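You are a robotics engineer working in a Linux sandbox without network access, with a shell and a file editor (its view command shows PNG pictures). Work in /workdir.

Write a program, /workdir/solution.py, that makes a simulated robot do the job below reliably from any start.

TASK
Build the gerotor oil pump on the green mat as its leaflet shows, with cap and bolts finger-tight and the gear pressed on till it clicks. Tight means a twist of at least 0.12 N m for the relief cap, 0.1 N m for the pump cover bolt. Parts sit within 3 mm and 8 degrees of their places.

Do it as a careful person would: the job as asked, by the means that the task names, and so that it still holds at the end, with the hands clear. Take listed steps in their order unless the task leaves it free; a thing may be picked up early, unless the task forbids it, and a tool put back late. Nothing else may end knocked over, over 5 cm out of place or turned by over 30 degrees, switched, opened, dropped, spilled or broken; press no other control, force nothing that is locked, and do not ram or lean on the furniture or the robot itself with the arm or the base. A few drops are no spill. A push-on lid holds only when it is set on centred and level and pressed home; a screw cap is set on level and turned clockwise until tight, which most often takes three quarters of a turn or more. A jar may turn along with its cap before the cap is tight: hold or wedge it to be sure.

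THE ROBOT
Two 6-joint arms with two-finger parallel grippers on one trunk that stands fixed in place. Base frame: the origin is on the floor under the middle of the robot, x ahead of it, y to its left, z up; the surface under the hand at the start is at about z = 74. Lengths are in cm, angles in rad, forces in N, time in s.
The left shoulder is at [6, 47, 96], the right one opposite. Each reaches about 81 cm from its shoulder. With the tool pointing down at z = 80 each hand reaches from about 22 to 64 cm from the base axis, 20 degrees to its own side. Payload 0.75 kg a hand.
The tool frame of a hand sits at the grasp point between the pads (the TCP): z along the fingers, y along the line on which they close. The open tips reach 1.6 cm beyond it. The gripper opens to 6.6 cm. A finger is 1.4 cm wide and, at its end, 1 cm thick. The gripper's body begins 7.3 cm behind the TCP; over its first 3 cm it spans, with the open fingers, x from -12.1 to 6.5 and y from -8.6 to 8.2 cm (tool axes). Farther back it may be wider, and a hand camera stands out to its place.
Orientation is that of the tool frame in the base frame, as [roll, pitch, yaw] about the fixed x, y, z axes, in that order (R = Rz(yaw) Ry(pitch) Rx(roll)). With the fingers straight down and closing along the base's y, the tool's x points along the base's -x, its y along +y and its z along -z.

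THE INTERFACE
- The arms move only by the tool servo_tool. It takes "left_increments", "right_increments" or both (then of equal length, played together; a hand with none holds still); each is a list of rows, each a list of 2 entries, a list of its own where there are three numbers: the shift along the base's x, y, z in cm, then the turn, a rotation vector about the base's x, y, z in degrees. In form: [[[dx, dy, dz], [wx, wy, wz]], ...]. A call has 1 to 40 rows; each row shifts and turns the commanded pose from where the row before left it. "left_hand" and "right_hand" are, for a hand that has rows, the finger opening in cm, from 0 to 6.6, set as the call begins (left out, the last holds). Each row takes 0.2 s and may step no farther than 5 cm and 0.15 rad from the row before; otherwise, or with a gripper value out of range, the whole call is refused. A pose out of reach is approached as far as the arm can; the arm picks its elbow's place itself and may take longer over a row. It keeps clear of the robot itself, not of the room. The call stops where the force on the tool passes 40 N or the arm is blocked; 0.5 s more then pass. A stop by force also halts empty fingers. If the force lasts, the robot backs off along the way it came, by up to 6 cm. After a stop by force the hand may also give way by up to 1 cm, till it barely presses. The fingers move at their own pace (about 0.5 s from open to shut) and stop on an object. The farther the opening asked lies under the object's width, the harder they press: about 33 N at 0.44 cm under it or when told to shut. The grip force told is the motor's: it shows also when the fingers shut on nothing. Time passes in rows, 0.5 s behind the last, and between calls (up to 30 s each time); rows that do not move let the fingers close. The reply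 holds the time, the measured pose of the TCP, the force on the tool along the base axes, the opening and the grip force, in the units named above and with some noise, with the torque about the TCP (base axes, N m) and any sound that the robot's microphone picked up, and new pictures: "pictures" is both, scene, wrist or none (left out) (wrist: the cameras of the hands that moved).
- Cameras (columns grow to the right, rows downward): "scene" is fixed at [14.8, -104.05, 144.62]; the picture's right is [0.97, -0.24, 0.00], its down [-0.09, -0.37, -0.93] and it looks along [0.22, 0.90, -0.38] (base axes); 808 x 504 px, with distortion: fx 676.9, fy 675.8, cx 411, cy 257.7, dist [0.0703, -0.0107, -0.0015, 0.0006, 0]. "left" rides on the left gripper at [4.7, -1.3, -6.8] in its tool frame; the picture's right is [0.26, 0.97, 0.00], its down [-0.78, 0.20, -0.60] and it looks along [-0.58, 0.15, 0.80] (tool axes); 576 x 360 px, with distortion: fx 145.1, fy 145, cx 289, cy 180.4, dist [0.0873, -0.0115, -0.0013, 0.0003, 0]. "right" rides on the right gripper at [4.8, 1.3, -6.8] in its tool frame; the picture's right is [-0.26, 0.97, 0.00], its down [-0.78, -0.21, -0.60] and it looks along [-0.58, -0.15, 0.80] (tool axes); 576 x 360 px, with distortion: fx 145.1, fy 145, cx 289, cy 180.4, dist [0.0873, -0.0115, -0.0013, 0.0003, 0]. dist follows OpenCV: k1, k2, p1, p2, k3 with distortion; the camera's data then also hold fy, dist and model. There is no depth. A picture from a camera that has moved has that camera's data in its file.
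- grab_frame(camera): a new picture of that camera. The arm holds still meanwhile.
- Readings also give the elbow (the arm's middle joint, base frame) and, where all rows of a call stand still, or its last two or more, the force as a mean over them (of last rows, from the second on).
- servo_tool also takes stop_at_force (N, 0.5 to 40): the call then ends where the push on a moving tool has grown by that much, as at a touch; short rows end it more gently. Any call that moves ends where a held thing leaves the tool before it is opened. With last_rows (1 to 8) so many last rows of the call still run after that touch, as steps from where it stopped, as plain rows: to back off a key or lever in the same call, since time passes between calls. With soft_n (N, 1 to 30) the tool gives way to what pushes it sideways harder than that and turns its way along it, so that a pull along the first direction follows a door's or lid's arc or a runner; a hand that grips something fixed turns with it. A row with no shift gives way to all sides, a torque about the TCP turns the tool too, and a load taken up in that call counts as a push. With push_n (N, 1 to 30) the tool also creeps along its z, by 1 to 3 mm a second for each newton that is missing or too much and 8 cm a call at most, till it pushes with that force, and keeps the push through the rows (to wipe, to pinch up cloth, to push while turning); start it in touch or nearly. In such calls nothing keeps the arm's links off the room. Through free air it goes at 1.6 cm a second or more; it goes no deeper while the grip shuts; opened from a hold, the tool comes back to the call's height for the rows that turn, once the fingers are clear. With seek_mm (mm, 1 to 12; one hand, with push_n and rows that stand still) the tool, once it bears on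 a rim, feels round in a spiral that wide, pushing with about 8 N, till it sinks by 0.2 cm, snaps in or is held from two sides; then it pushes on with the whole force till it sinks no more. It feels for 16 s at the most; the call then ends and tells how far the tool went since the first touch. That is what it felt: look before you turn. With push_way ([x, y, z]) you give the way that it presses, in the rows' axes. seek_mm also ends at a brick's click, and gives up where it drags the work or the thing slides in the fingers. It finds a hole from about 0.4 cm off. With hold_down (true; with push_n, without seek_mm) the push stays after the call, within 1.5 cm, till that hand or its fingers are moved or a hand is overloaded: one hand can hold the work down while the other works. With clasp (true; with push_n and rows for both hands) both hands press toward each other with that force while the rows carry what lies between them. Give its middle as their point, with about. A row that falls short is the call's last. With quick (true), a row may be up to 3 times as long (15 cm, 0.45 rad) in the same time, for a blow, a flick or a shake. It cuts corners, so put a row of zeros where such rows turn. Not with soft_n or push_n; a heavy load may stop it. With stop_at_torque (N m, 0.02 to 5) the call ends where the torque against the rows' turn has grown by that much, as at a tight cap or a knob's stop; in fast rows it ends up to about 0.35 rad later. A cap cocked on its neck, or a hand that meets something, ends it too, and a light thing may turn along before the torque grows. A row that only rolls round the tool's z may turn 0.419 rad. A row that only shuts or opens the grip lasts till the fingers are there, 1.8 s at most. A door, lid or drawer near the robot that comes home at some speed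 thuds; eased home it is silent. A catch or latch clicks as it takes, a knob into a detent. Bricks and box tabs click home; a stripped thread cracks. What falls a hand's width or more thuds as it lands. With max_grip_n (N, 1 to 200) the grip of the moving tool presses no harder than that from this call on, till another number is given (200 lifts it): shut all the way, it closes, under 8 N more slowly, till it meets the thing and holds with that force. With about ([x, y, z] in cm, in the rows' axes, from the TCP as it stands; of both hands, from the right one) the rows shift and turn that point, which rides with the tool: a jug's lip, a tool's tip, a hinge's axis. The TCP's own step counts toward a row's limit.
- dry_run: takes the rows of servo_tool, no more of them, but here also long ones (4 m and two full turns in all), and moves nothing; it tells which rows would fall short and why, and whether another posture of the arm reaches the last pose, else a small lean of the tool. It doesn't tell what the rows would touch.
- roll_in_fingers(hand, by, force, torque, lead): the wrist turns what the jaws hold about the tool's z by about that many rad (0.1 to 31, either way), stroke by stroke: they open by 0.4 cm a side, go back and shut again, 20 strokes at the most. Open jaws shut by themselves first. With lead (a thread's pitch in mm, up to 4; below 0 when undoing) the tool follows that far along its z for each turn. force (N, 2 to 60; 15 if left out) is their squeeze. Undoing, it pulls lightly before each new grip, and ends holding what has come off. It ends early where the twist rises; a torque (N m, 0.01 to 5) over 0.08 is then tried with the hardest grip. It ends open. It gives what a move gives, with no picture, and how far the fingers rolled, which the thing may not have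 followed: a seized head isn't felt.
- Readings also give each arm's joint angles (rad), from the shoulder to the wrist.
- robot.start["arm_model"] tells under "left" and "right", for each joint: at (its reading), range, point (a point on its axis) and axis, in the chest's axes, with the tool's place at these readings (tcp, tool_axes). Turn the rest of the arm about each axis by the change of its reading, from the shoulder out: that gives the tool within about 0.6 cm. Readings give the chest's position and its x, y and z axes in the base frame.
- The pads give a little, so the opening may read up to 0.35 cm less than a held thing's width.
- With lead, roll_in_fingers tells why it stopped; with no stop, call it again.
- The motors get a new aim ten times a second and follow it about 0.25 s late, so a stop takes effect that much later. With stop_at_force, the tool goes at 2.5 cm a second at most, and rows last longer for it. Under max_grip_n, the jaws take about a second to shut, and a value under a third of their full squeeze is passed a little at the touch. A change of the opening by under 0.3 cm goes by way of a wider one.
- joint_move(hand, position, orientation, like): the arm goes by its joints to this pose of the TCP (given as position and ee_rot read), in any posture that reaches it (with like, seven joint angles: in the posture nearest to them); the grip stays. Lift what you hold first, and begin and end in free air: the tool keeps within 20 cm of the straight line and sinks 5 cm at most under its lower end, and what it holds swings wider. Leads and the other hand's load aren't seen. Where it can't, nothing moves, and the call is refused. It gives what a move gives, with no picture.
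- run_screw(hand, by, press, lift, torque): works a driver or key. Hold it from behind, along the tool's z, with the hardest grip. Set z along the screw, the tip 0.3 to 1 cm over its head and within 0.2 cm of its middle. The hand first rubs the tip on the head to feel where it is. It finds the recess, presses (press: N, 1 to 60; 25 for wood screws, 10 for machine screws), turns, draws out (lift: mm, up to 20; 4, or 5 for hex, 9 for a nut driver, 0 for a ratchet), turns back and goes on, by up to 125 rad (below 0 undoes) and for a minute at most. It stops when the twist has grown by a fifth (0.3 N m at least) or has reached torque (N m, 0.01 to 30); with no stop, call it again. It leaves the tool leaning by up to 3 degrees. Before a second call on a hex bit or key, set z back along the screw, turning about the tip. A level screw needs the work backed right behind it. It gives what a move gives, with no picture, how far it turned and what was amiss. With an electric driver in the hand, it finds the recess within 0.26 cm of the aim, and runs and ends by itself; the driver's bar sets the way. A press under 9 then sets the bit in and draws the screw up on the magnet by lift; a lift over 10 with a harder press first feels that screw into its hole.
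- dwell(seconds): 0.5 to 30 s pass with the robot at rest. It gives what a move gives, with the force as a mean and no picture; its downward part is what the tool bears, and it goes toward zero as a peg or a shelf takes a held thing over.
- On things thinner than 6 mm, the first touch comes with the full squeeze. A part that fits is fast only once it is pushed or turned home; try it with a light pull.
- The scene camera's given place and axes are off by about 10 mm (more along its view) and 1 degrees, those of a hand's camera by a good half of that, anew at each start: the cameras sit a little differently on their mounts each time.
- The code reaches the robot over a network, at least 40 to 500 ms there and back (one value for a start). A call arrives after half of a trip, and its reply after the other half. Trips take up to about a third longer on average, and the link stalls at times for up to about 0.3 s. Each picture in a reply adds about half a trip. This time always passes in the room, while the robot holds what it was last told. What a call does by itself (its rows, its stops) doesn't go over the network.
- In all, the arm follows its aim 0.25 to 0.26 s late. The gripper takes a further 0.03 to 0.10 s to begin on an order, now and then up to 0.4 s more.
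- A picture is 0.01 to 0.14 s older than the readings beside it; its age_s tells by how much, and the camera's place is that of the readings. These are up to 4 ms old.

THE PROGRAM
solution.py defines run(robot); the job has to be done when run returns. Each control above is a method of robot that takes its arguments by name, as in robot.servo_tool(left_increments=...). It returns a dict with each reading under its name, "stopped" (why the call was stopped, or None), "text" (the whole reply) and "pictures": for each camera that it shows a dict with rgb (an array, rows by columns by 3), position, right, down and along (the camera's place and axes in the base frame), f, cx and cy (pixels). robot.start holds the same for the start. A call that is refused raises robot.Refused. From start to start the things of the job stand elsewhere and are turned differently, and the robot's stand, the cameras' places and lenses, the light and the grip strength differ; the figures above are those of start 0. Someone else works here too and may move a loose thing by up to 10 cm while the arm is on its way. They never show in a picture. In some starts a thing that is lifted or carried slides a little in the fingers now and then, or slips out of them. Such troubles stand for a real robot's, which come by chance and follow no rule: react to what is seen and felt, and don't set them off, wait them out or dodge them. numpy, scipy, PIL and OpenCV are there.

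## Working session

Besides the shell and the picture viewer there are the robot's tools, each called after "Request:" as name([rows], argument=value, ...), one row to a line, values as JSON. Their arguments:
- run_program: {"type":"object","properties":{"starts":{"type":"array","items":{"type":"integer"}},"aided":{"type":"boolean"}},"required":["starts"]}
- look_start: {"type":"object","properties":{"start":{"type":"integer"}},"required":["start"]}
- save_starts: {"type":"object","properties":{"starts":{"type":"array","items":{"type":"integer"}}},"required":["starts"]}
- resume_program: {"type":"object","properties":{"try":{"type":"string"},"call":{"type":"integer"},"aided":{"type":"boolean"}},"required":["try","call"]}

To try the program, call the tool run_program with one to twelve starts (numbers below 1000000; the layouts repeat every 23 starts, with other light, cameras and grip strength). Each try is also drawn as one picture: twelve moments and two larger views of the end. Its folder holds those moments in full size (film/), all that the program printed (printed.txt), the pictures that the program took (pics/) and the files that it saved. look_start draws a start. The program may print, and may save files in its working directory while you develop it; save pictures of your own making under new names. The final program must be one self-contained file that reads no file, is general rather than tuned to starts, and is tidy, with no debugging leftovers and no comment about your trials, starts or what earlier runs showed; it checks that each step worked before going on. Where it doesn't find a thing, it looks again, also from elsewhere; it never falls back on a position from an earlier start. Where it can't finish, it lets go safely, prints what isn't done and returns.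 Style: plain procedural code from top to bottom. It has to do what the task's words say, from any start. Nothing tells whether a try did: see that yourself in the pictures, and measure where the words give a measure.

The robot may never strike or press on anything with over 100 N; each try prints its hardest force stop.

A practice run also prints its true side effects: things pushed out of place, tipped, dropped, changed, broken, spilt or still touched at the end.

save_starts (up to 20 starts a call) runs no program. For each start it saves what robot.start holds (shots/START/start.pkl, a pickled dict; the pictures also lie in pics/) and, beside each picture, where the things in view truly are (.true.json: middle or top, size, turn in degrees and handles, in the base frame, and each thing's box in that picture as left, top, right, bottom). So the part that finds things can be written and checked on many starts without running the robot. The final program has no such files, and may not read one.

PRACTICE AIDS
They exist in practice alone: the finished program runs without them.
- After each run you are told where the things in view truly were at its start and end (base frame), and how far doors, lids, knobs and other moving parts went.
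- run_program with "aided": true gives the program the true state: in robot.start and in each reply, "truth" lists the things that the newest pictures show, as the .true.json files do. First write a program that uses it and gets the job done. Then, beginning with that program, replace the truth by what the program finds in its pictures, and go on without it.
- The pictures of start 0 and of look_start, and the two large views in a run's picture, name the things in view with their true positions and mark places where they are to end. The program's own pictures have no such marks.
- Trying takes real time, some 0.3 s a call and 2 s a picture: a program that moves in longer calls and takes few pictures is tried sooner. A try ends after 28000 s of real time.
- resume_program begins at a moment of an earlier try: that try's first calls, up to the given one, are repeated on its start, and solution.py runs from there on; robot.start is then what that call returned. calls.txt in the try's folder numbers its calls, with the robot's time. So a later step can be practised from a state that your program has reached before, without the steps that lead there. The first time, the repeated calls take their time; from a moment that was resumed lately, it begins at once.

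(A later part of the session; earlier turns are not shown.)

```bash
cd /workdir; cat src/s4_fit.py src/s5_world.py
```

```text
# ---------------------------------------------------------------- pictures and edge fitting


def make_view(picture):
    axes = np.array([picture["right"], picture["down"], picture["along"]], float).T
    return {"tone": cv2.GaussianBlur(np.asarray(picture["rgb"], np.float32), (0, 0), 0.5),
            "told": frame(picture["position"], turn(turn_vector(axes))),
            "focus": np.array([picture["f"], picture.get("fy", picture["f"])]),
            "centre": np.array([picture["cx"], picture["cy"]]),
            "lens": np.asarray(picture.get("dist", np.zeros(5)), float), "fingers": []}


def project(view, points):
    """Pixels of points that are given in the camera's frame; far outside for what the lens can't see."""
    depth = np.maximum(points[..., 2], 1e-3)
    x, y = points[..., 0] / depth, points[..., 1] / depth
    k1, k2, p1, p2, k3 = view["lens"]
    square = np.minimum(x * x + y * y, 5.0)
    gain = 1 + square * (k1 + square * (k2 + square * k3))
    bent = np.stack([x * gain + 2 * p1 * x * y + p2 * (square + 2 * np.minimum(x * x, 5)),
                     y * gain + 2 * p2 * x * y + p1 * (square + 2 * np.minimum(y * y, 5))], -1)
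    return np.clip(bent * view["focus"] + view["centre"], -5000, 5000)


def sample(image, pixels, mode=cv2.INTER_CUBIC):
    flat = pixels.reshape(-1, 2).astype(np.float32)
    count = len(flat)
    flat = np.vstack([flat, np.zeros((256 - count % 256, 2), np.float32)]).reshape(-1, 256, 2)
    values = cv2.remap(image, flat, None, mode, borderMode=cv2.BORDER_REPLICATE)
    return values.reshape(-1, *image.shape[2:])[:count].reshape(*pixels.shape[:-1], *image.shape[2:])


def in_sight(view, points, pixels):
    """Which points of the camera's frame lie within the picture and not behind a finger."""
    rows, columns = view["tone"].shape[:2]
    seen = (pixels > 3).all(-1) & (pixels[..., 0] < columns - 4) & (pixels[..., 1] < rows - 4)
    for planes in view["fingers"]:
        slope = points @ planes[:, :3].T + 1e-9
        cut = (0.1 - planes[:, 3]) / slope
        seen &= np.where(slope < 0, cut, 0).max(-1) > np.minimum(np.where(slope > 0, cut, 1).min(-1), 1)
    return seen


def outline_in(view, pose, edges):
    """Where the picture shows a thing's edges, for a pose of it in the camera's frame."""
    points = carry(pose, edges[:, :3])
    pixels = project(view, points)
    along = project(view, carry(pose, edges[:, :3] + 0.02 * edges[:, 3:6])) - pixels
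    stretch = np.linalg.norm(along, axis=1)
    keep = in_sight(view, points, pixels) & (stretch > 0.2 * np.median(np.r_[stretch, 1e-3]))
    edges, pixels, along = edges[keep], pixels[keep], along[keep] / stretch[keep, None]
    normal = np.c_[along[:, 1], -along[:, 0]]
    weight = edges[:, 7].copy()
    if len(edges) > 1:
        a, b = cKDTree(pixels).query_pairs(2.6, output_type="ndarray").T
        same = edges[a, 6] == edges[b, 6]
        weight /= np.maximum(1, (1 + np.bincount(np.r_[a[same], b[same]], minlength=len(edges))) / 3.5)
        apart = np.abs(((pixels[a] - pixels[b]) * normal[a]).sum(1))
        crowded = ~same & (np.abs((normal[a] * normal[b]).sum(1)) > 0.8) & (apart > 0.35)
        weight[np.unique(np.r_[a[crowded], b[crowded]])] *= 0.2
    return {"points": edges[:, :3], "pixels": pixels, "normal": normal, "weight": weight}


def edge_offsets(view, pixels, normal, reach):
    """How far along each normal the most likely edge lies, and how clear it is (0 to 1)."""
    offsets = np.arange(-reach - 1, reach + 1.01, 0.5)
    colour = sample(view["tone"], pixels[:, None] + normal[:, None] * offsets[None, :, None])
    slope = np.linalg.norm(colour[:, 2:] - colour[:, :-2], axis=2)
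    offsets = offsets[2:-2]
    left, middle, right = slope[:, :-2], slope[:, 1:-1], slope[:, 2:]
    floor = 6 + 0.05 * colour.mean((1, 2))[:, None]
    clear = middle ** 2 / (middle ** 2 + floor ** 2) * (middle >= left) * (middle > right)
    best = (clear * middle ** 0.4 * np.exp(-0.7 * (offsets / reach) ** 2)).argmax(1)
    pick = np.arange(len(pixels)), best
    bend = np.minimum(left[pick] - 2 * middle[pick] + right[pick], -1e-6)
    return offsets[best] + 0.5 * np.clip(0.5 * (left[pick] - right[pick]) / bend, -0.5, 0.5), clear[pick]


def edge_rates(view, pose, points, normal):
    """How the edges move along their normals for each of the six steps of the thing in its own frame."""
    pixels = project(view, carry(pose, points))
    moves = [np.tile(axis, (len(points), 1)) for axis in np.eye(3)] + [np.cross(axis, points) for axis in np.eye(3)]
    return np.stack([((project(view, carry(pose, points + 1e-4 * move)) - pixels) * normal).sum(1) * 1e4
                     for move in moves], 1)


def fit_pose(view, pose, edges, stiffness, prior, reaches=(3, 2.5, 2, 1.5, 1.5)):
    """Fits a thing's pose in the camera to the picture's edges; the stiffness ties it to the prior pose.
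    Neighbouring edge points err alike, so a long outline counts for less than its number of points."""
    fit = {"pose": pose, "score": 0.0, "count": 0.0, "strain": 0.0}
    for reach in reaches:
        seen = outline_in(view, pose, edges)
        count = float(seen["weight"].sum())
        if count < 3:
            return dict(fit, score=0.0)
        offset, clear = edge_offsets(view, seen["pixels"], seen["normal"], reach)
        rates = edge_rates(view, pose, seen["points"], seen["normal"])
        away, step = difference(prior, pose), np.zeros(6)
        worth = seen["weight"] * clear * 12 / np.sqrt(count + 9)
        for softness in (reach, reach / 2, reach / 4, reach / 4):
            weight = worth / (1 + ((offset - rates @ step) / softness) ** 2)
            information = rates.T @ (rates * weight[:, None])
            step = np.linalg.solve(information + stiffness, rates.T @ (weight * offset) - stiffness @ away)
        pose = pose @ nudge(step)
        match = clear * np.exp(-0.5 * ((offset - rates @ step) / 0.6) ** 2)
        fit = {"pose": pose, "score": float(np.average(match, weights=seen["weight"])), "count": count,
               "information": information, "strain": float((away + step) @ stiffness @ (away + step))}
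    return fit


def edge_map(image, blur):
    """For each pixel, the two parts of its edge direction doubled, each scaled by how clear the edge is."""
    across, down = (cv2.Sobel(image, cv2.CV_32F, a, 1 - a, ksize=3, scale=0.125) for a in (1, 0))
    xx, yy, xy = (across * across).sum(2), (down * down).sum(2), (across * down).sum(2)
    size = xx + yy + (5 + 0.04 * image.mean(2)) ** 2
    return cv2.GaussianBlur(np.dstack([(xx - yy) / size, 2 * xy / size]), (0, 0), blur)


def doubled(normal):
    return np.c_[normal[:, 0] ** 2 - normal[:, 1] ** 2, 2 * normal[:, 0] * normal[:, 1]]


def best_shifts(view, seen, reach, count):
    """The shifts in pixels, within the reach, that lay an outline best on the picture's edges."""
    if "edges" not in view:
        view["edges"] = edge_map(view["tone"], 0.9)
    padded = np.pad(view["edges"], ((reach, reach), (reach, reach), (0, 0)))
    total = np.zeros((2 * reach + 1, 2 * reach + 1), np.float32)
    ways = (doubled(seen["normal"]) * seen["weight"][:, None]).astype(np.float32)
    for (column, row), way in zip(np.rint(seen["pixels"]).astype(int), ways):
        total += padded[row:row + 2 * reach + 1, column:column + 2 * reach + 1] @ way
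    rows, columns = np.nonzero(total == cv2.dilate(total, np.ones((5, 5), np.uint8)))
    return [np.array([columns[i], rows[i]]) - reach for i in np.argsort(-total[rows, columns])[:count]]


def search_pose(view, prior, edges, spread, farthest):
    """The best fit of a thing that is expected at a pose in the camera, give or take a covariance."""
    stiffness = np.linalg.inv(spread)
    seen = outline_in(view, prior, edges)
    if seen["weight"].sum() < 3:
        return {"pose": prior, "score": 0.0, "count": 0.0, "strain": 0.0, "reach": 0}
    axes = np.repeat(np.eye(2), len(seen["points"]), axis=0)
    rates = edge_rates(view, prior, np.vstack([seen["points"]] * 2), axes)
    weighted = rates * np.tile(seen["weight"], 2)[:, None] / seen["weight"].sum()
    reach = int(np.clip(3 * np.sqrt(((rates @ spread) * weighted).sum() / 2), 2, farthest))
    fits = []
    for shift in best_shifts(view, seen, reach, 1 + (reach > 3) + 2 * (reach > 12)):
        step = np.linalg.solve(weighted.T @ rates + stiffness / 5, weighted.T @ (axes @ shift))
        fits.append(fit_pose(view, prior @ nudge(step), edges, stiffness, prior))
    return dict(max(fits, key=lambda fit: fit["score"] - 0.004 * fit["strain"]), reach=reach)


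def find_mount(pictures, told, opening):
    """The camera's true pose on its gripper, from the fingers' outline in pictures with different backgrounds."""
    view = make_view(dict(pictures[0], rgb=np.max([picture["rgb"] for picture in pictures], axis=0)))
    outline, outward = finger_outline(opening)
    light = cv2.GaussianBlur(np.clip(view["tone"].max(2), 45, 95), (0, 0), 1.5)
    steps = np.stack(np.meshgrid(*(np.arange(-span, span + 0.01, 0.15) for span in (1.5, 1.5, 2.4))), -1).reshape(-1, 1, 3)
    outside, inside = (sample(light, project(view, carry(inverse(told), outline[::2, :3] + side * outward[::2] - steps)),
                              cv2.INTER_LINEAR).mean(1) for side in (0.15, -0.15))
    start = frame(steps[np.argmax(outside - inside), 0]) @ told
    stiffness = passed_on(start).T @ np.diag(1 / np.square([0.5, 0.5, 0.5, 0.007, 0.007, 0.007])) @ passed_on(start)
    fit = fit_pose(view, inverse(start), outline, stiffness, inverse(start), reaches=(4, 3, 3, 2, 1.5, 1.5))
    return inverse(fit["pose"]), fit["score"]
# ---------------------------------------------------------------- what the robot believes
# One Kalman filter holds the errors of the joint readings, the play of each arm and the pose of every thing.
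# Each node has six entries in it. A thing's parent is the room (None), a hand or the pump body.

HANDS = ("left", "right")
JOINTS = [0, 1, 3, 4, 5, 6]
NODES = [hand + part for hand in HANDS for part in (" joints", " play", "")] + THINGS
PLAY = np.array([0.12, 0.12, 0.1, 0.005, 0.005, 0.005])
BAND = np.array([0.002, 0.02, 0.0075, 0.0025, 0.0042, 0.0025])
world = {}


def slot(name):
    return slice(6 * NODES.index(name), 6 * NODES.index(name) + 6)


def known(name):
    return name in world["pose"]


def make_chain(start, hand):
    """The arm's joints. Those that count the other way round in a mirrored arm get a sign, so both arms read alike."""
    model = start["arm_model"][hand]
    chest = frame(start["chest position"], np.array(start["chest axes"], float).T)
    axes = np.array(model["axis"], float)[JOINTS] @ chest[:3, :3].T
    signs = np.where([1, 0, 0, 1, 0, 1], -np.sign(axes[0, 2]), 1)
    tool = turn(turn_vector(np.array(model["tool_axes"], float).T))
    return {"at": np.array(model["at"], float)[JOINTS] * signs, "range": np.array(model["range"], float)[JOINTS],
            "signs": signs, "axes": axes * (signs / np.linalg.norm(axes, axis=1))[:, None],
            "points": carry(chest, np.array(model["point"], float)[JOINTS]), "tool": chest @ frame(model["tcp"], tool)}


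def forward(chain, joints):
    """The tool's pose, and its shift and turn in base axes for a step of each joint."""
    turns = Rotation.from_rotvec(chain["axes"] * (joints - chain["at"])[:, None]).as_matrix()
    pose, points, axes = np.eye(4), [], []
    for point, axis, matrix in zip(chain["points"], chain["axes"], turns):
        points.append(carry(pose, point))
        axes.append(pose[:3, :3] @ axis)
        pose = pose @ frame(point - matrix @ point, matrix)
    pose = pose @ chain["tool"]
    return pose, np.vstack([np.cross(axes, pose[:3, 3] - points).T, np.transpose(axes)])


def solve_joints(chain, goal, joints):
    """The joint angles near the given ones that reach the goal, or None."""
    scale = np.array([1, 1, 1, 20, 20, 20])
    for _ in range(25):
        pose, rates = forward(chain, joints)
        miss, rates = gap(pose, goal) * scale, rates * scale[:, None]
        if length(miss) < 0.002:
            return joints
        step = np.linalg.solve(rates.T @ rates + 0.02 * np.eye(6), rates.T @ miss)
        joints = joints + step / max(1, np.abs(step).max() / 0.4)
    return None


def read_pose(reply, hand):
    return frame(reply[hand + "_position"], Rotation.from_euler("xyz", reply[hand + "_ee_rot"]).as_matrix())


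def set_node(name, parent, pose, spread):
    """Gives a node a new pose that owes nothing to what was believed before."""
    world["parent"][name], world["pose"][name] = parent, pose
    world["spread"][slot(name), :] = world["spread"][:, slot(name)] = 0
    doubt(name, spread)


def stand(name, pose, spread, lean=0.002):
    """Like set_node, for a thing that rests on the mat: it is free to shift and turn only on the level."""
    set_node(name, None, pose, np.zeros(6))
    doubt(name, [spread[0], spread[0], 0.02 + lean, lean, lean, spread[1]], LEVEL)


def doubt(name, spread, axes=None):
    """The node may have shifted and turned by so much, in its own axes or in those of a pose in the room."""
    turned = np.eye(6) if axes is None else np.kron(np.eye(2), where(name)[:3, :3].T @ axes[:3, :3])
    world["spread"][slot(name), slot(name)] += turned @ np.diag(np.square(spread)) @ turned.T


def doubt_arm(hand):
    """Drops all certainty about an arm's errors, and keeps only the best guess at those of its joints."""
    world["spread"][slot(hand + " joints"), :] = world["spread"][:, slot(hand + " joints")] = 0
    doubt(hand + " joints", np.radians([2.5, 1.5, 2.5, 6, 3, 4]))
    set_node(hand + " play", hand + " joints", np.eye(4), PLAY)
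    set_node(hand, hand + " play", np.eye(4), [0.15, 0.1, 0.3, 0.005, 0.007, 0.005])


def start_world(robot):
    world.clear()
    world.update(robot=robot, parent={}, pose={}, spread=np.zeros((6 * len(NODES),) * 2), walls=np.zeros((0, 3)),
                 working=None, heard="")
    for hand in HANDS:
        told = inverse(read_pose(robot.start, hand)) @ make_view(robot.start["pictures"][hand])["told"]
        world[hand] = {"chain": make_chain(robot.start, hand), "mount": told, "error": np.zeros(6), "sag": np.zeros(6),
                       "band": BAND, "aim": None}
        doubt_arm(hand)
    take_readings(robot.start)


def take_readings(reply):
    """Notes where the motors stand. The farther an arm has gone, the less is known of its play."""
    for hand in HANDS:
        arm = world[hand]
        pose, arm["angles"] = read_pose(reply, hand), reply[hand + "_joint angles"]
        rough = np.array(arm["angles"])[JOINTS] * arm["chain"]["signs"]
        joints = solve_joints(arm["chain"], pose, rough)
        keep = np.exp(-length(gap(arm.get("read", pose), pose) * [1, 1, 1, 10, 10, 10]) / 10)
        arm.update(read=pose, joints=rough if joints is None else joints, opening=reply[hand + "_gripper_width"])
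        name = hand + " play"
        world["pose"][name] = nudge(keep * difference(np.eye(4), world["pose"][name]))
        world["spread"][slot(name), :] *= keep
        world["spread"][:, slot(name)] *= keep
        doubt(name, PLAY * np.sqrt(1 - keep ** 2))


def locate(name):
    """A node's pose in the room, and its step in its own axes for each entry of the filter."""
    rates = np.zeros((6, len(world["spread"])))
    if name is None:
        return np.eye(4), rates
    if name.endswith("joints"):
        arm = world[name.split()[0]]
        pose, turned = forward(arm["chain"], arm["joints"] + arm["error"])
        rates[:, slot(name)] = np.kron(np.eye(2), pose[:3, :3].T) @ turned
        return pose, rates
    base, rates = locate(world["parent"][name])
    rates = passed_on(world["pose"][name]) @ rates
    rates[:, slot(name)] += np.eye(6)
    return base @ world["pose"][name], rates


def where(name):
    return locate(name)[0]


def relate(base, name):
    """Like locate, but as seen from another node."""
    (origin, origin_rates), (pose, rates) = locate(base), locate(name)
    pose = inverse(origin) @ pose
    return pose, rates - passed_on(pose) @ origin_rates


def attach(name, parent):
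    """From now on the thing moves with this parent."""
    pose, rates = relate(parent, name)
    change = np.eye(len(world["spread"]))
    change[slot(name)] = rates
    world["spread"] = change @ world["spread"] @ change.T
    world["parent"][name], world["pose"][name] = parent, pose


def displace(name, step):
    """Moves a node by a known step in its own frame."""
    change = np.eye(len(world["spread"]))
    change[slot(name), slot(name)] = passed_on(step)
    world["spread"] = change @ world["spread"] @ change.T
    world["pose"][name] = world["pose"][name] @ step


def learn(rates, step, information):
    """Takes in a measurement that has moved the entries picked by the rates by this step."""
    shared = world["spread"] @ rates.T
    before = np.linalg.inv(rates @ shared)
    gain = shared @ before
    spread = world["spread"] - gain @ shared.T + gain @ np.linalg.inv(before + information) @ gain.T
    world["spread"] = (spread + spread.T) / 2
    change = gain @ step
    for hand in HANDS:
        world[hand]["error"] = world[hand]["error"] + change[slot(hand + " joints")]
    for name in world["pose"]:
        world["pose"][name] = world["pose"][name] @ nudge(change[slot(name)])


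def hand_view(hand, picture):
    view = make_view(picture)
    back = inverse(world[hand]["mount"])
    solids = finger_solids(world[hand]["opening"])
    fingers = [ConvexHull(carry(back, solid)).equations for solid in solids]
    return dict(view, hand=hand, joints=world[hand]["joints"], back=back, fingers=fingers)


def children_of(parent):
    return [name for name in THINGS if known(name) and world["parent"][name] == parent]


def edges_of(view, name):
    """The edges that the camera should see of a thing and of all that it carries, in the thing's own frame."""
    group, back = [name] + children_of(name), inverse(where(name))
    eye = (back @ where(view["hand"]) @ inverse(view["back"]))[:3, 3]
    others = [(shape_of(other), back @ where(other)) for other in THINGS if other not in group and known(other)]
    screens = [(shape, place) for shape, place in others if length(np.cross(place[:3, 3], eye)) / length(eye)
               < np.abs(shape["bounds"]).max() + np.abs(shape_of(name)["bounds"]).max()]
    return visible_edges([(shape_of(member), back @ where(member)) for member in group], screens, eye)


def prominence(view, name):
    """A measure of how much a picture should show of a thing."""
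    points = carry(view["back"] @ relate(view["hand"], name)[0], shape_of(name)["edges"][::5, :3])
    return in_sight(view, points, project(view, points)) @ (1 / np.linalg.norm(points, axis=1))


def match(view, name, farthest=45):
    """Fits a thing to the picture, within so many pixels of where it is believed to be."""
    pose, rates = relate(view["hand"], name)
    pose = view["back"] @ pose
    edges = edges_of(view, name) if prominence(view, name) else np.zeros((0, 8))
    fit = search_pose(view, pose, edges, rates @ world["spread"] @ rates.T, farthest)
    return dict(fit, rates=rates, step=difference(pose, fit["pose"]))


def measure(view, name, farthest=45):
    """Whether the picture shows the thing where it is believed to be; if so, the belief is corrected.
    The wider the search and the less there is to see, the better the fit has to be."""
    fit = match(view, name, farthest)
    good = fit["score"] > 0.42 + np.clip(0.7 * (fit["reach"] - 3) / (fit["count"] + 1), 0, 0.3) and fit["strain"] < 30
    if good:
        learn(fit["rates"], fit["step"], fit["information"])
    return good
```

```bash
cd /workdir; cat src/s6_move.py
```

```text
# ---------------------------------------------------------------- moving an arm
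# A joint follows its aim only outside a dead band. Its sag is the middle of that band, its slack the aim's place in it.

DOWN = np.diag([-1.0, 1.0, -1.0])
STIFFNESS = np.array([4300, 21000, 45000, 2000, 3700, 1900])
ROLL = np.eye(6)[5]
WIDE, WRIST, ARM = 6.6, 20.0, 60.6


def aim_here(hand):
    """Commands the arm to where it stands. At the start and after a stop, that is the only way to know its aim."""
    arm = world[hand]
    arm["aim"], angles = arm["joints"], Rotation.from_matrix(arm["read"][:3, :3]).as_euler("xyz")
    take_readings(world["robot"].joint_move(hand=hand, position=arm["read"][:3, 3].tolist(), orientation=angles.tolist(),
                                            like=list(arm["angles"])))


def rows_along(chain, path):
    """(row, joints) for steps along a path of joint angles, none longer than a row may be."""
    rows = []
    for start, end in zip(path, path[1:]):
        step = gap(forward(chain, start)[0], forward(chain, end)[0]).round(9)
        if length(step[:3]) > 4.8 or length(step[3:]) > (0.145 if (end - start)[:5].any() else 0.4):
            rows += rows_along(chain, [start, (start + end) / 2, end])
        else:
            rows.append(([step[:3].tolist(), np.degrees(step[3:]).tolist()], end))
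    return rows


def drive(hand, path, opening=None, **options):
    """Leads the joints' aim along a path, one row for each of its points."""
    arm = world[hand]
    rows = rows_along(arm["chain"], [arm["aim"], *path])
    if opening is not None:
        options[hand + "_hand"] = float(np.clip(opening, 0, WIDE))
    for first in range(0, len(rows), 40):
        increments, aims = zip(*rows[first:first + 40])
        reply = world["robot"].servo_tool(**{hand + "_increments": list(increments)}, **options)
        take_readings(reply)
        arm["aim"], world["heard"] = aims[-1], world["heard"] + str(reply.get("heard") or "")
        if reply["stopped"]:
            aim_here(hand)
        for name in children_of(hand):
            if arm["opening"] < 0.5 or "left the tool" in (reply["stopped"] or ""):
                stand(name, upright(*where(name)[:2, 3], MAT, yaw_of(where(name))), (1.0, 0.2))
                raise RuntimeError(f"the {name} slipped out of the fingers")
        if reply["stopped"]:
            break
    return reply


def pause(hand, rows=1, opening=None, **options):
    return drive(hand, [world[hand]["aim"]] * rows, opening, **options)


def slack_of(hand):
    return world[hand]["aim"] - world[hand]["joints"] - world[hand]["sag"]


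def tool_pose(tips, facing, tilt=0.0):
    """The tool with its fingertips at a point, its camera looking along a heading and its fingers tilted that way."""
    return frame(tips, turn(UP * facing) @ turn((0, -tilt, 0)) @ DOWN) @ frame(-TIP)


def facing_of(tool):
    return np.arctan2(-tool[0, 1], tool[1, 1])


def from_shoulder(hand, point):
    """How far a point lies from the shoulder, level, and along which heading."""
    x, y = point[:2] - world[hand]["chain"]["points"][1, :2]
    return np.hypot(x, y), np.arctan2(y, x)


def postures(hand, tools):
    """For any number of tool poses: how far the wrist is from the shoulder, and the rough joint angles, elbow up."""
    across, ahead = tools[..., :3, 1], tools[..., :3, 2]
    wrist = tools[..., :3, 3] - WRIST * ahead - world[hand]["chain"]["points"][1]
    stretch = np.linalg.norm(wrist, axis=-1)
    bearing, rise = np.arctan2(wrist[..., 1], wrist[..., 0]), np.arcsin(wrist[..., 2] / stretch)
    bend = np.arccos(np.minimum(stretch / ARM, 1))
    forearm = np.stack([np.cos(bend - rise) * np.cos(bearing), np.cos(bend - rise) * np.sin(bearing), np.sin(rise - bend)], -1)
    side = np.stack([-np.sin(bearing), np.cos(bearing), 0 * bearing], -1)
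    hinge = np.cross(forearm, ahead)
    return stretch, np.stack([-bearing, np.pi / 2 - 0.2 - rise - bend, 2 * bend + 0.2,
                              np.arctan2(-(side * ahead).sum(-1), (side * hinge).sum(-1)),
                              np.arccos(np.clip((forearm * ahead).sum(-1), -1, 1)),
                              np.arctan2((np.cross(hinge, ahead) * across).sum(-1), (hinge * across).sum(-1))], -1)


def joints_for(hand, goal):
    """The readings at which the tool truly stands at the goal, or None if the arm can't get there."""
    arm = world[hand]
    goal = goal @ inverse(world["pose"][hand + " play"] @ world["pose"][hand])
    joints = solve_joints(arm["chain"], goal, postures(hand, goal)[1] + [0, -0.02, 0.04, 0, 0, 0])
    if joints is None:
        return None
    joints = joints - arm["error"]
    low, high = arm["chain"]["range"].T
    return joints if (joints > low + 0.08).all() and (joints < high - 0.01).all() else None


def turn_joints(hand, change, pace=2.5, free=True, **options):
    """Turns the joints by so much, taking up their slack first. A move in free air shows where their bands end."""
    arm = world[hand]
    start, way = arm["joints"], np.sign(change) * (np.abs(change) > 1e-4)
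    first = arm["aim"] + way * np.maximum(0, 0.9 * arm["band"] - way * slack_of(hand))
    poses = [forward(arm["chain"], first + change * share)[0] for share in np.linspace(0, 1, 7)]
    steps = np.array([gap(pose, after) for pose, after in zip(poses, poses[1:])])
    count = int(6 * max(np.linalg.norm(steps[:, :3], axis=1).max() / pace, np.linalg.norm(steps[:, 3:], axis=1).max() / 0.1)) + 1
    reply = drive(hand, [first + change * row / count for row in range(int(count < 4), count + 1)], **options)
    if reply["stopped"]:
        raise RuntimeError(f"the {hand} arm was stopped: {reply['stopped']}")
    if free:
        moved, slack, band = way * (arm["joints"] - start), slack_of(hand), arm["band"]
        trust = np.clip(moved / 0.05, 0.4, 1) * (moved > 0.004)
        surprise = slack - np.clip(slack + trust * (way * band - slack), -band, band)
        if np.abs(change).max() < 0.08:
            arm["band"] = np.clip(band + way * surprise / 2, 0.85 * BAND, 1.45 * BAND)
        arm["sag"] = arm["sag"] + surprise - way * (arm["band"] - band)
    return reply


def move(hand, goal, **options):
    joints = joints_for(hand, goal)
    if joints is None:
        raise RuntimeError(f"the {hand} arm can't reach a pose")
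    return turn_joints(hand, joints - world[hand]["joints"], **options)


def miss_of(hand, goal, point=TIP):
    """The shift that a point of the tool lacks, and the turn that the tool lacks, to a goal."""
    return gap(where(hand) @ frame(point), goal @ frame(point))


def rates_at(hand, point=TIP):
    """The shift of a point of the tool, and the tool's turn, for a step of each joint."""
    pose, rates = forward(world[hand]["chain"], world[hand]["joints"] + world[hand]["error"])
    rates[:3] += np.cross(rates[3:].T, pose[:3, :3] @ point).T
    return rates


def joint_steps(hand, step, allowed, point, sticky):
    """The joints' change for a step of a point of the tool. Sticky joints are left alone where the others can do."""
    step, rates = step / allowed, rates_at(hand, point) / allowed[:, None]
    change = np.linalg.solve(rates.T @ rates + np.eye(6), rates.T @ step)
    for joint in sticky:
        others = rates * (np.arange(6) != joint)
        without = np.linalg.solve(others.T @ others + np.eye(6), others.T @ step)
        if length(others @ without - step) < 0.75:
            rates, change = others, without
    return change


def settle(hand, goal, point=TIP, tolerance=0.06, level=0.3, tries=5):
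    """Creeps up on a goal in free air until a point of the tool is within the tolerance of its place sideways.
    The shoulder, which sticks the most, always comes from above."""
    allowed = np.array([tolerance, tolerance, level, 0.022, 0.022, tolerance / 6])
    for _ in range(tries):
        miss = miss_of(hand, goal, point)
        if max(length(miss[:2]) / tolerance, np.abs(miss / allowed).max()) < 1:
            return
        change = joint_steps(hand, miss, allowed, point, (1, 2, 5, 3, 0))
        if change[1] < -1e-4:
            turn_joints(hand, change + np.array([0, -0.025, 0, 0, 0.025, 0]))
            move(hand, goal, pace=0.6)
        else:
            turn_joints(hand, 0.85 * change)


def pressure(hand):
    """With how many newtons the hand presses down, by how far its aim lies beyond the dead bands."""
    rates, slack, band = rates_at(hand)[2], slack_of(hand), world[hand]["band"]
    return -rates @ (slack - np.clip(slack, -band, band)) / (rates ** 2 / STIFFNESS).sum()


def pressing_aim(hand, force):
    """The aim at which the hand, where it stands, presses straight down with this force."""
    arm, rates = world[hand], rates_at(hand)[2]
    return arm["joints"] + arm["sag"] - force * rates / STIFFNESS - np.sign(force * rates) * arm["band"] * (np.abs(rates) > 12)


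def press(hand, force):
    return drive(hand, np.linspace(world[hand]["aim"], pressing_aim(hand, force), 3 + int(force / 4))[1:])


def lower(hand, goal, point=TIP, force=4.0):
    """Goes down to a goal in short steps, or till it presses with this force. Tells how far it stays above the goal."""
    for _ in range(20):
        miss = miss_of(hand, goal, point)
        if miss[2] > -0.12 or pressure(hand) > force:
            break
        step = np.r_[0.8 * miss[:2], max(0.75 * miss[2], -0.5), 0.5 * miss[3:5], 0.7 * miss[5]]
        change = joint_steps(hand, step, np.array([0.04, 0.04, 0.08, 0.015, 0.015, 0.01]), point, (2, 5, 3, 0))
        turn_joints(hand, change, pace=0.3, free=False)
    return -miss_of(hand, goal, point)[2]
```

```bash
cd /workdir; cat src/s7_plan.py
```

```text
# ---------------------------------------------------------------- reach and room

REACH = 59.0
CORNERS = np.array([(x, side * y, z) for side in (-1, 1) for x, y, z in ((7, 2.8, -6.5), (-12.3, 3, -9.5), (0, 8.7, -7.2))])


def tilt_of(tools):
    return np.arccos(np.clip(-tools[..., 2, 2], -1, 1))


def awkwardness(hand, tools):
    """A cost for each of any number of tool poses; endless where the arm can't go or the gripper meets the mat."""
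    stretch, joints = postures(hand, tools)
    twist, pitch, roll = np.abs(joints[..., 3]), joints[..., 4], np.abs(joints[..., 5])
    lowest = tools[..., 2, 3] + (tools[..., 2, :3] @ CORNERS.T).min(-1)
    possible = (stretch < REACH) & (stretch > 24) & (pitch > 0.25) & (pitch < 2) & (twist < 1.9) & (roll < 2.4)
    possible &= (lowest > MAT + 0.8) & (joints[..., 1] < 1.18)
    cost = 2 * tilt_of(tools) + 0.4 * twist + 0.2 * roll + 2 * np.maximum(0, 0.6 - pitch) + 0.1 * np.maximum(0, stretch - 56)
    cost += 10 * np.maximum(0, joints[..., 1] - 1.1)
    return np.where(possible, cost, np.inf)


def raised(hand, tool, height):
    """The tool so much higher, and drawn toward the shoulder if it would be out of reach there."""
    tool = frame(UP * height) @ tool
    stretch, joints = postures(hand, tool)
    return frame(-1.1 * max(0.0, stretch - REACH - 0.4) * heading(-joints[0])) @ tool


def points_on(names):
    return np.vstack([np.zeros((0, 3))] + [carry(where(name), shape_of(name)["edges"][::3, :3]) for name in names])


def standing(skip=()):
    """The things that are known and not in a hand."""
    return [name for name in THINGS if known(name) and name not in skip and world["parent"][name] not in HANDS]


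def obstacles(skip=()):
    return np.vstack([world["walls"], points_on(standing(skip))])


def room_round(tool, boxes, points):
    """The least distance from boxes in the tool's frame to the points."""
    local = carry(inverse(tool), points)
    local = local[(np.abs(local - (-2, 0, -7)) < (14, 12, 17)).all(1), None]
    outside = np.maximum(np.maximum(boxes[:, :, 0] - local, local - boxes[:, :, 1]), 0)
    return np.sqrt((outside ** 2).sum(2).min(initial=81))


def best_of(hand, tools, costs, boxes, points, onward=None):
    """The cost and the index of the best of these tool poses, with heed to the room round the gripper,
    also on its way through any onward shifts."""
    costs, best = costs + awkwardness(hand, tools), (np.inf, None)
    for index in np.argsort(costs)[:150]:
        if costs[index] >= best[0]:
            break
        shifts = np.zeros((1, 3)) if onward is None else np.linspace(0, onward[index], 1 + int(np.ceil(length(onward[index]))))
        room = min(room_round(frame(shift) @ tools[index], boxes, points) for shift in shifts)
        cost = costs[index] + 0.5 / min(room + 1e-6, 2) - 0.25
        if room > 0.25 and cost < best[0]:
            best = cost, index
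    return best


def travel(hand, goal, opening=None):
    """Goes up, across and down to a pose in free air, no higher than it takes to clear everything on the way."""
    arm, start, points = world[hand], where(hand), obstacles()
    boxes = gripper_boxes(max(arm["opening"], opening or 0))
    for name in children_of(hand):
        outline = carry(world["pose"][name], shape_of(name)["edges"][:, :3])
        boxes = np.vstack([boxes, np.c_[outline.min(0), outline.max(0)][None]])
    ways = []
    for level in max(start[2, 3], goal[2, 3]) + np.arange(0, 14, 1.5):
        ends = [raised(hand, pose, level - pose[2, 3]) for pose in (start, goal)]
        joints = [joints_for(hand, pose) for pose in ends]
        if joints[0] is None or joints[1] is None:
            continue
        tools = np.array([forward(arm["chain"], step + arm["error"])[0] for step in np.linspace(*joints, 16)])
        lowest = tools[:, 2, 3] + (tools[:, None, 2, :3, None] * boxes).min(3).sum(2).min(1)
        room = min(lowest.min() - MAT, *(room_round(tool, boxes, points) for tool in tools))
        ways.append((room - 0.03 * level, level, ends))
        if room > 1.5:
            break
    if not ways:
        raise RuntimeError(f"the {hand} arm has no way to go")
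    _, level, ends = max(ways, key=lambda way: way[0])
    if level > start[2, 3] + 0.5:
        move(hand, ends[0], pace=1.5)
    if level > goal[2, 3] + 0.5:
        move(hand, ends[1], opening=opening)
    move(hand, goal, pace=2.5 if level <= goal[2, 3] + 0.5 else 1.5, opening=opening)


def side_of(hand):
    return 1 if hand == "left" else -1


def park(hand):
    travel(hand, tool_pose((24, 34 * side_of(hand), MAT + 30), -0.7 * side_of(hand)))


def call_on(hand):
    """Only one arm is over the mat at a time."""
    if world["working"] != hand:
        park(HANDS[hand == "left"])
        world["working"] = hand

# ---------------------------------------------------------------- grips and places

TILTS = np.array([0, 0.13, 0.25, 0.36, 0.47, 0.58, 0.69, 0.8])
# For each kind: the fingertips' height on it, its width there, the hand's facings, and the cost of fitting it aslant.
HOLDS = {"outer rotor": (0.75, 5.5, range(0, 360, 20), 12), "inner rotor": (2.1, 1.2, range(0, 360, 20), 4),
         "plunger": (0.85, 1.2, range(0, 360, 20), 5), "spring": (1.35, 1.1, range(0, 360, 20), 4),
         "gear": (1.05, 2.18, range(0, 360, 20), 4), "cap": (0.95, 2.17, range(0, 360, 60), 6),
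         "bolt": (0.6, 1.3, range(0, 360, 60), 4), "cover": (0.85, 2.76, range(0, 360, 15), 4),
         "body": (1.6, 1.1, (), 0)}
# Masses in kg, and the moment in kg cm, with that of the arm itself, that a shoulder lifts with some to spare.
MASSES, STRENGTH = {"body": 0.35, "outer rotor": 0.14, "inner rotor": 0.12, "gear": 0.12, "cover": 0.11}, 143.0


def lying(pose):
    return pose[2, 2] < 0.7


def grips_of(name, pose):
    """The tool's poses, in the part's own frame, for all grips on a part that rests as this pose does."""
    height, _, facings, _ = HOLDS[kind_of(name)]
    holds = [(UP * height, facing, tilt) for facing in np.radians(facings) for tilt in TILTS]
    if name == "body":
        holds = [(heading(angle) * (3.43 + ECCENTRIC * np.cos(angle) / 2) + UP * height, angle + side * np.pi / 2, tilt)
                 for angle in np.radians([-90, 40, 48, 56, 124, 132, 140]) for side in (-1, 1) for tilt in TILTS]
    if lying(pose):
        above = np.arctan2(pose[2, 1], pose[2, 0])
        holds = [(UP * height, above + np.pi * (side > 0), side * (lean_of(pose) - tilt)) for side in (-1, 1) for tilt in TILTS]
    grips = np.array([tool_pose(point + 0.35 * abs(np.sin(tilt)) * UP + 0.3 * np.sin(tilt) * heading(facing), facing, tilt)
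                      for point, facing, tilt in holds])
    tools = pose @ grips
    lowest = tools[:, 2, 3] + tools[:, 2, :3] @ TIP - 0.5 * np.abs(tools[:, 2, 0])
    grips[:, :3, 3] += np.maximum(0, MAT + 0.15 - lowest)[:, None] * pose[2, :3]
    return grips


def opening_for(name):
    return min(WIDE, HOLDS[kind_of(name)][1] + 1.4)


def drags_for(hand, name, tools):
    """How far a part has to be drawn toward the shoulder before that is strong enough to lift it with each of these grips."""
    shoulder = world[hand]["chain"]["points"][1, :2]
    wrist, tips = (np.linalg.norm(tools[..., :2, 3] - back * tools[..., :2, 2] - shoulder, axis=-1) for back in (WRIST, 0))
    elbow = ARM / 2 * np.sin(postures(hand, tools)[1][..., 1] + 0.2)
    moment = 1.17 * elbow + 1.14 * wrist + 0.53 * tips + MASSES.get(name, 0) * from_shoulder(hand, where(name)[:3, 3])[0]
    return (moment - STRENGTH) / 2.4


def inward(hand, name):
    return -heading(from_shoulder(hand, where(name)[:3, 3])[1])


def free_run(hand, name):
    """How far a part can be drawn over the mat toward the shoulder without meeting another."""
    steps = np.arange(0, 13, 0.5)
    places = np.array([frame(step * inward(hand, name)) @ where(name) for step in steps])
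    room = clearances(name, places, obstacles([name] + children_of(name)))
    return steps[np.cumprod(room > min(1.2, room[0] - 0.01)).sum() - 1] * (world["parent"][name] is None)


def lane_of(hand, name, least=1):
    """Points on a part all along the way that it has to be drawn before it can be lifted."""
    tools = where(name) @ grips_of(name, where(name))
    drag = drags_for(hand, name, tools)[np.isfinite(awkwardness(hand, tools))].min(initial=12)
    return np.vstack([points_on([name]) + step * inward(hand, name) for step in np.arange(0, max(drag + 1, least))])


def loose_near(points, distance, skip):
    """The loose parts within a level distance of any of the points, the nearest first."""
    gaps = {name: clearances(name, where(name)[None], points)[0] for name in children_of(None) if name in SEATS and name != skip}
    return [name for name in sorted(gaps, key=gaps.get) if gaps[name] < distance]


def best_grip(hand, name, grips, costs):
    drags, run = drags_for(hand, name, where(name) @ grips), free_run(hand, name)
    costs = costs + 0.25 * np.maximum(0, drags + 1) + np.where(drags < run + 2.5, np.maximum(0, drags - run), np.inf)
    points = obstacles([name] + children_of(name) + [world["parent"][name]])
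    onward = np.clip(drags, 0, run)[:, None] * inward(hand, name)
    return best_of(hand, where(name) @ grips, costs, gripper_boxes(opening_for(name)), points, onward)


def pump_at(site):
    """Points on the finished pump."""
    return carry(site, np.vstack([shape_of(name)["edges"][::5, :3] + seat for name, seat in {"body": 0, **SEATS}.items()]))


def hemmed_in(site):
    """The loose parts that neither hand would get at with the finished pump at this site."""
    def free(hand, name):
        tools, points = where(name) @ grips_of(name, where(name)), np.vstack([obstacles([name, "body"]), pump_at(site)])
        return best_of(hand, tools, 0, gripper_boxes(opening_for(name)) + (-0.3, 0.3), points)[1] is not None
    return [name for name in children_of(None) if name in SEATS and not any(free(hand, name) for hand in HANDS)]


def seats_of(name):
    """The poses on the body, as it is believed to be, in which a part may end up."""
    x, y, z = SEATS[name]
    yaws = np.arange(18) * np.pi / 9
    if name == "inner rotor":
        yaws = 1.25 * yaw_of(world["pose"]["outer rotor"]) + np.arange(4) * np.pi / 2
    if name == "cover":
        yaws = (0, np.pi)
    return np.array([upright(x, y, z, yaw) for yaw in yaws])


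def fitting_costs(name, grips):
    """How awkward it is for the main hand to fit a part with each of these grips."""
    cost = HOLDS[kind_of(name)][3] * tilt_of(grips)
    if world["parent"].get("outer rotor") != "body" and name != "outer rotor":
        return cost
    return cost + awkwardness(world["main"], (where("body") @ seats_of(name))[:, None] @ grips).min(0)


def headroom(points):
    """How far points on the mat lie from the leaflet at the height of the gripper's body."""
    return cKDTree(world["walls"][np.abs(world["walls"][:, 2] - MAT - 15) < 2, :2]).query(points)[0]


def site_costs(hand, places):
    """How ill a hand can work from straight above on a body at each of these places."""
    points = (places @ np.array([[*SEATS[name], 1] for name in ("cap", "bolt 1", "bolt 2", "gear")]).T)[:, :2].transpose(0, 2, 1)
    far = np.linalg.norm(points - world[hand]["chain"]["points"][1, :2], axis=2)
    free = headroom(points).min(1)
    cost = 0.25 * np.maximum(0, far.max(1) - 53) + 0.2 * np.maximum(0, 34 - far.min(1)) + 0.3 * np.maximum(0, 16 - free)
    return np.where((far.max(1) < 57) & (far.min(1) > 26) & (free > 13.5), cost, 12 + far.max(1) / 4)


def place_costs(name, places):
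    """What it would still take to fit a part that rested, in like manner, at each of these places."""
    hand = world["main"]
    if name == "body":
        return site_costs(hand, places)
    grips = grips_of(name, places[0])
    costs = (awkwardness(hand, places[:, None] @ grips) + fitting_costs(name, grips)).min(1)
    costs += 0.3 * np.maximum(0, 18 - headroom(places[:, :2, 3]))
    return np.minimum(costs, 12 + np.linalg.norm(places[:, :2, 3] - world[hand]["chain"]["points"][1, :2], axis=1) / 4)


def footprints(name, places):
    outline = shape_of(name)["edges"][:, :3] @ places[0, :3, :3].T
    outline = outline[np.argmax(outline[:, :2] @ ring(1, count=20).T, axis=0)] @ places[0, :3, :3]
    return (places[:, :2, :3] @ np.vstack([outline, outline / 2]).T + places[:, :2, 3:]).transpose(0, 2, 1)


def clearances(name, places, points):
    return cKDTree(points[:, :2]).query(footprints(name, places))[0].min(1)


def mat_places(name, rest):
    """A grid of places wholly on the green mat for a part that rests like this pose."""
    pose, half = world["mat"]
    steps = [np.linspace(-size, size, int(size / 0.9)) for size in half]
    spots = np.array([pose @ frame((x, y, 0)) for x in steps[0] for y in steps[1]])
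    turns = np.array([upright(0, 0, rest[2, 3] - MAT, yaw) @ frame(axes=rest) for yaw in np.arange(12) * np.pi / 6])
    places = (spots[:, None] @ turns).reshape(-1, 4, 4)
    inside = np.abs((footprints(name, places) - pose[:2, 3]) @ pose[:2, :2]) < half - (1.5 if name == "body" else 0.5)
    return places[inside.all((1, 2))]


def can_stand(name):
    return kind_of(name) not in ("bolt", "inner rotor")


def free_places(name, keep_clear=np.zeros((0, 3))):
    """Places on the mat with room for a part, upright or as it lies, each with what it would cost to go on from there."""
    pose, others = where(name), np.vstack([points_on(standing([name] + children_of(name))), keep_clear])
    rests = [upright(0, 0, MAT)] * can_stand(name)
    if lying(pose) or (not rests and world["parent"][name] in HANDS):
        rests.append(frame(UP * (MAT - points_on([name])[:, 2].min())) @ pose)
    found, costs = [np.zeros((0, 4, 4))], [np.zeros(0)]
    for rest in rests:
        places = mat_places(name, rest)
        room = clearances(name, places, others)
        if (room > 2.6).any():
            found.append(places[room > 2.6])
            costs.append(place_costs(name, found[-1]) + 2.5 / np.minimum(room[room > 2.6], 6))
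    places = np.concatenate(found)
    return places, np.concatenate(costs) + 0.015 * np.linalg.norm(places[:, :3, 3] - pose[:3, 3], axis=1)


def best_place(hand, name, grip, places, costs):
    return best_of(hand, places @ grip, costs, gripper_boxes(opening_for(name)), obstacles([name] + children_of(name)))


def best_shift(name, keep_clear=np.zeros((0, 3))):
    """(cost, hand, grip, place) for the best way to set a part down elsewhere."""
    (places, costs), grips, best = free_places(name, keep_clear), grips_of(name, where(name)), (np.inf, None, None, None)
    for hand in HANDS:
        onward = (awkwardness(hand, places[:, None] @ grips) + costs[:, None]).min(0, initial=np.inf)
        for _ in range(4):
            cost, index = best_grip(hand, name, grips, onward)
            if index is None or cost >= best[0]:
                break
            rest_cost, place = best_place(hand, name, grips[index], places, costs)
            cost += rest_cost - onward[index] + 0.5 * (hand != world["main"])
            if cost < best[0]:
                best = cost, hand, grips[index], places[place]
            onward[index] = np.inf
    return best


def best_site(hand, bother=1.5):
    """(cost, place, parts in the way) for where this hand had best build the pump, if it is such a bother to move the body."""
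    places = np.concatenate([where("body")[None], mat_places("body", upright(0, 0, MAT))])
    elsewhere = np.arange(len(places)) > 0
    needed = np.where(elsewhere, 2.7, 2.0)
    costs = site_costs(hand, places) + np.where(clearances("body", places, points_on(["rack"])) > needed, 0, np.inf)
    loose = [name for name in standing(["body", "rack"]) if world["parent"][name] is None]
    blocked = np.array([clearances("body", places, points_on([name])) < needed for name in loose]).reshape(len(loose), len(places))
    costs += 1.5 * blocked.sum(0) + bother * elsewhere
    best = np.argmin(costs)
    return costs[best], places[best], [name for name, hit in zip(loose, blocked[:, best]) if hit]


def choose_arm():
    """The arm that builds the pump is the one that gets best at the rack, the parts and a site for the body."""
    costs = {}
    for hand in HANDS:
        costs[hand] = best_site(hand)[0]
        for name in SEATS:
            grips = grips_of(name, where(name))
            cost = (awkwardness(hand, where(name) @ grips) + HOLDS[kind_of(name)][3] * tilt_of(grips)).min()
            costs[hand] += min(cost, 30 if name in RACK_HOLES else 3)
    world["main"] = min(HANDS, key=costs.get)
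```

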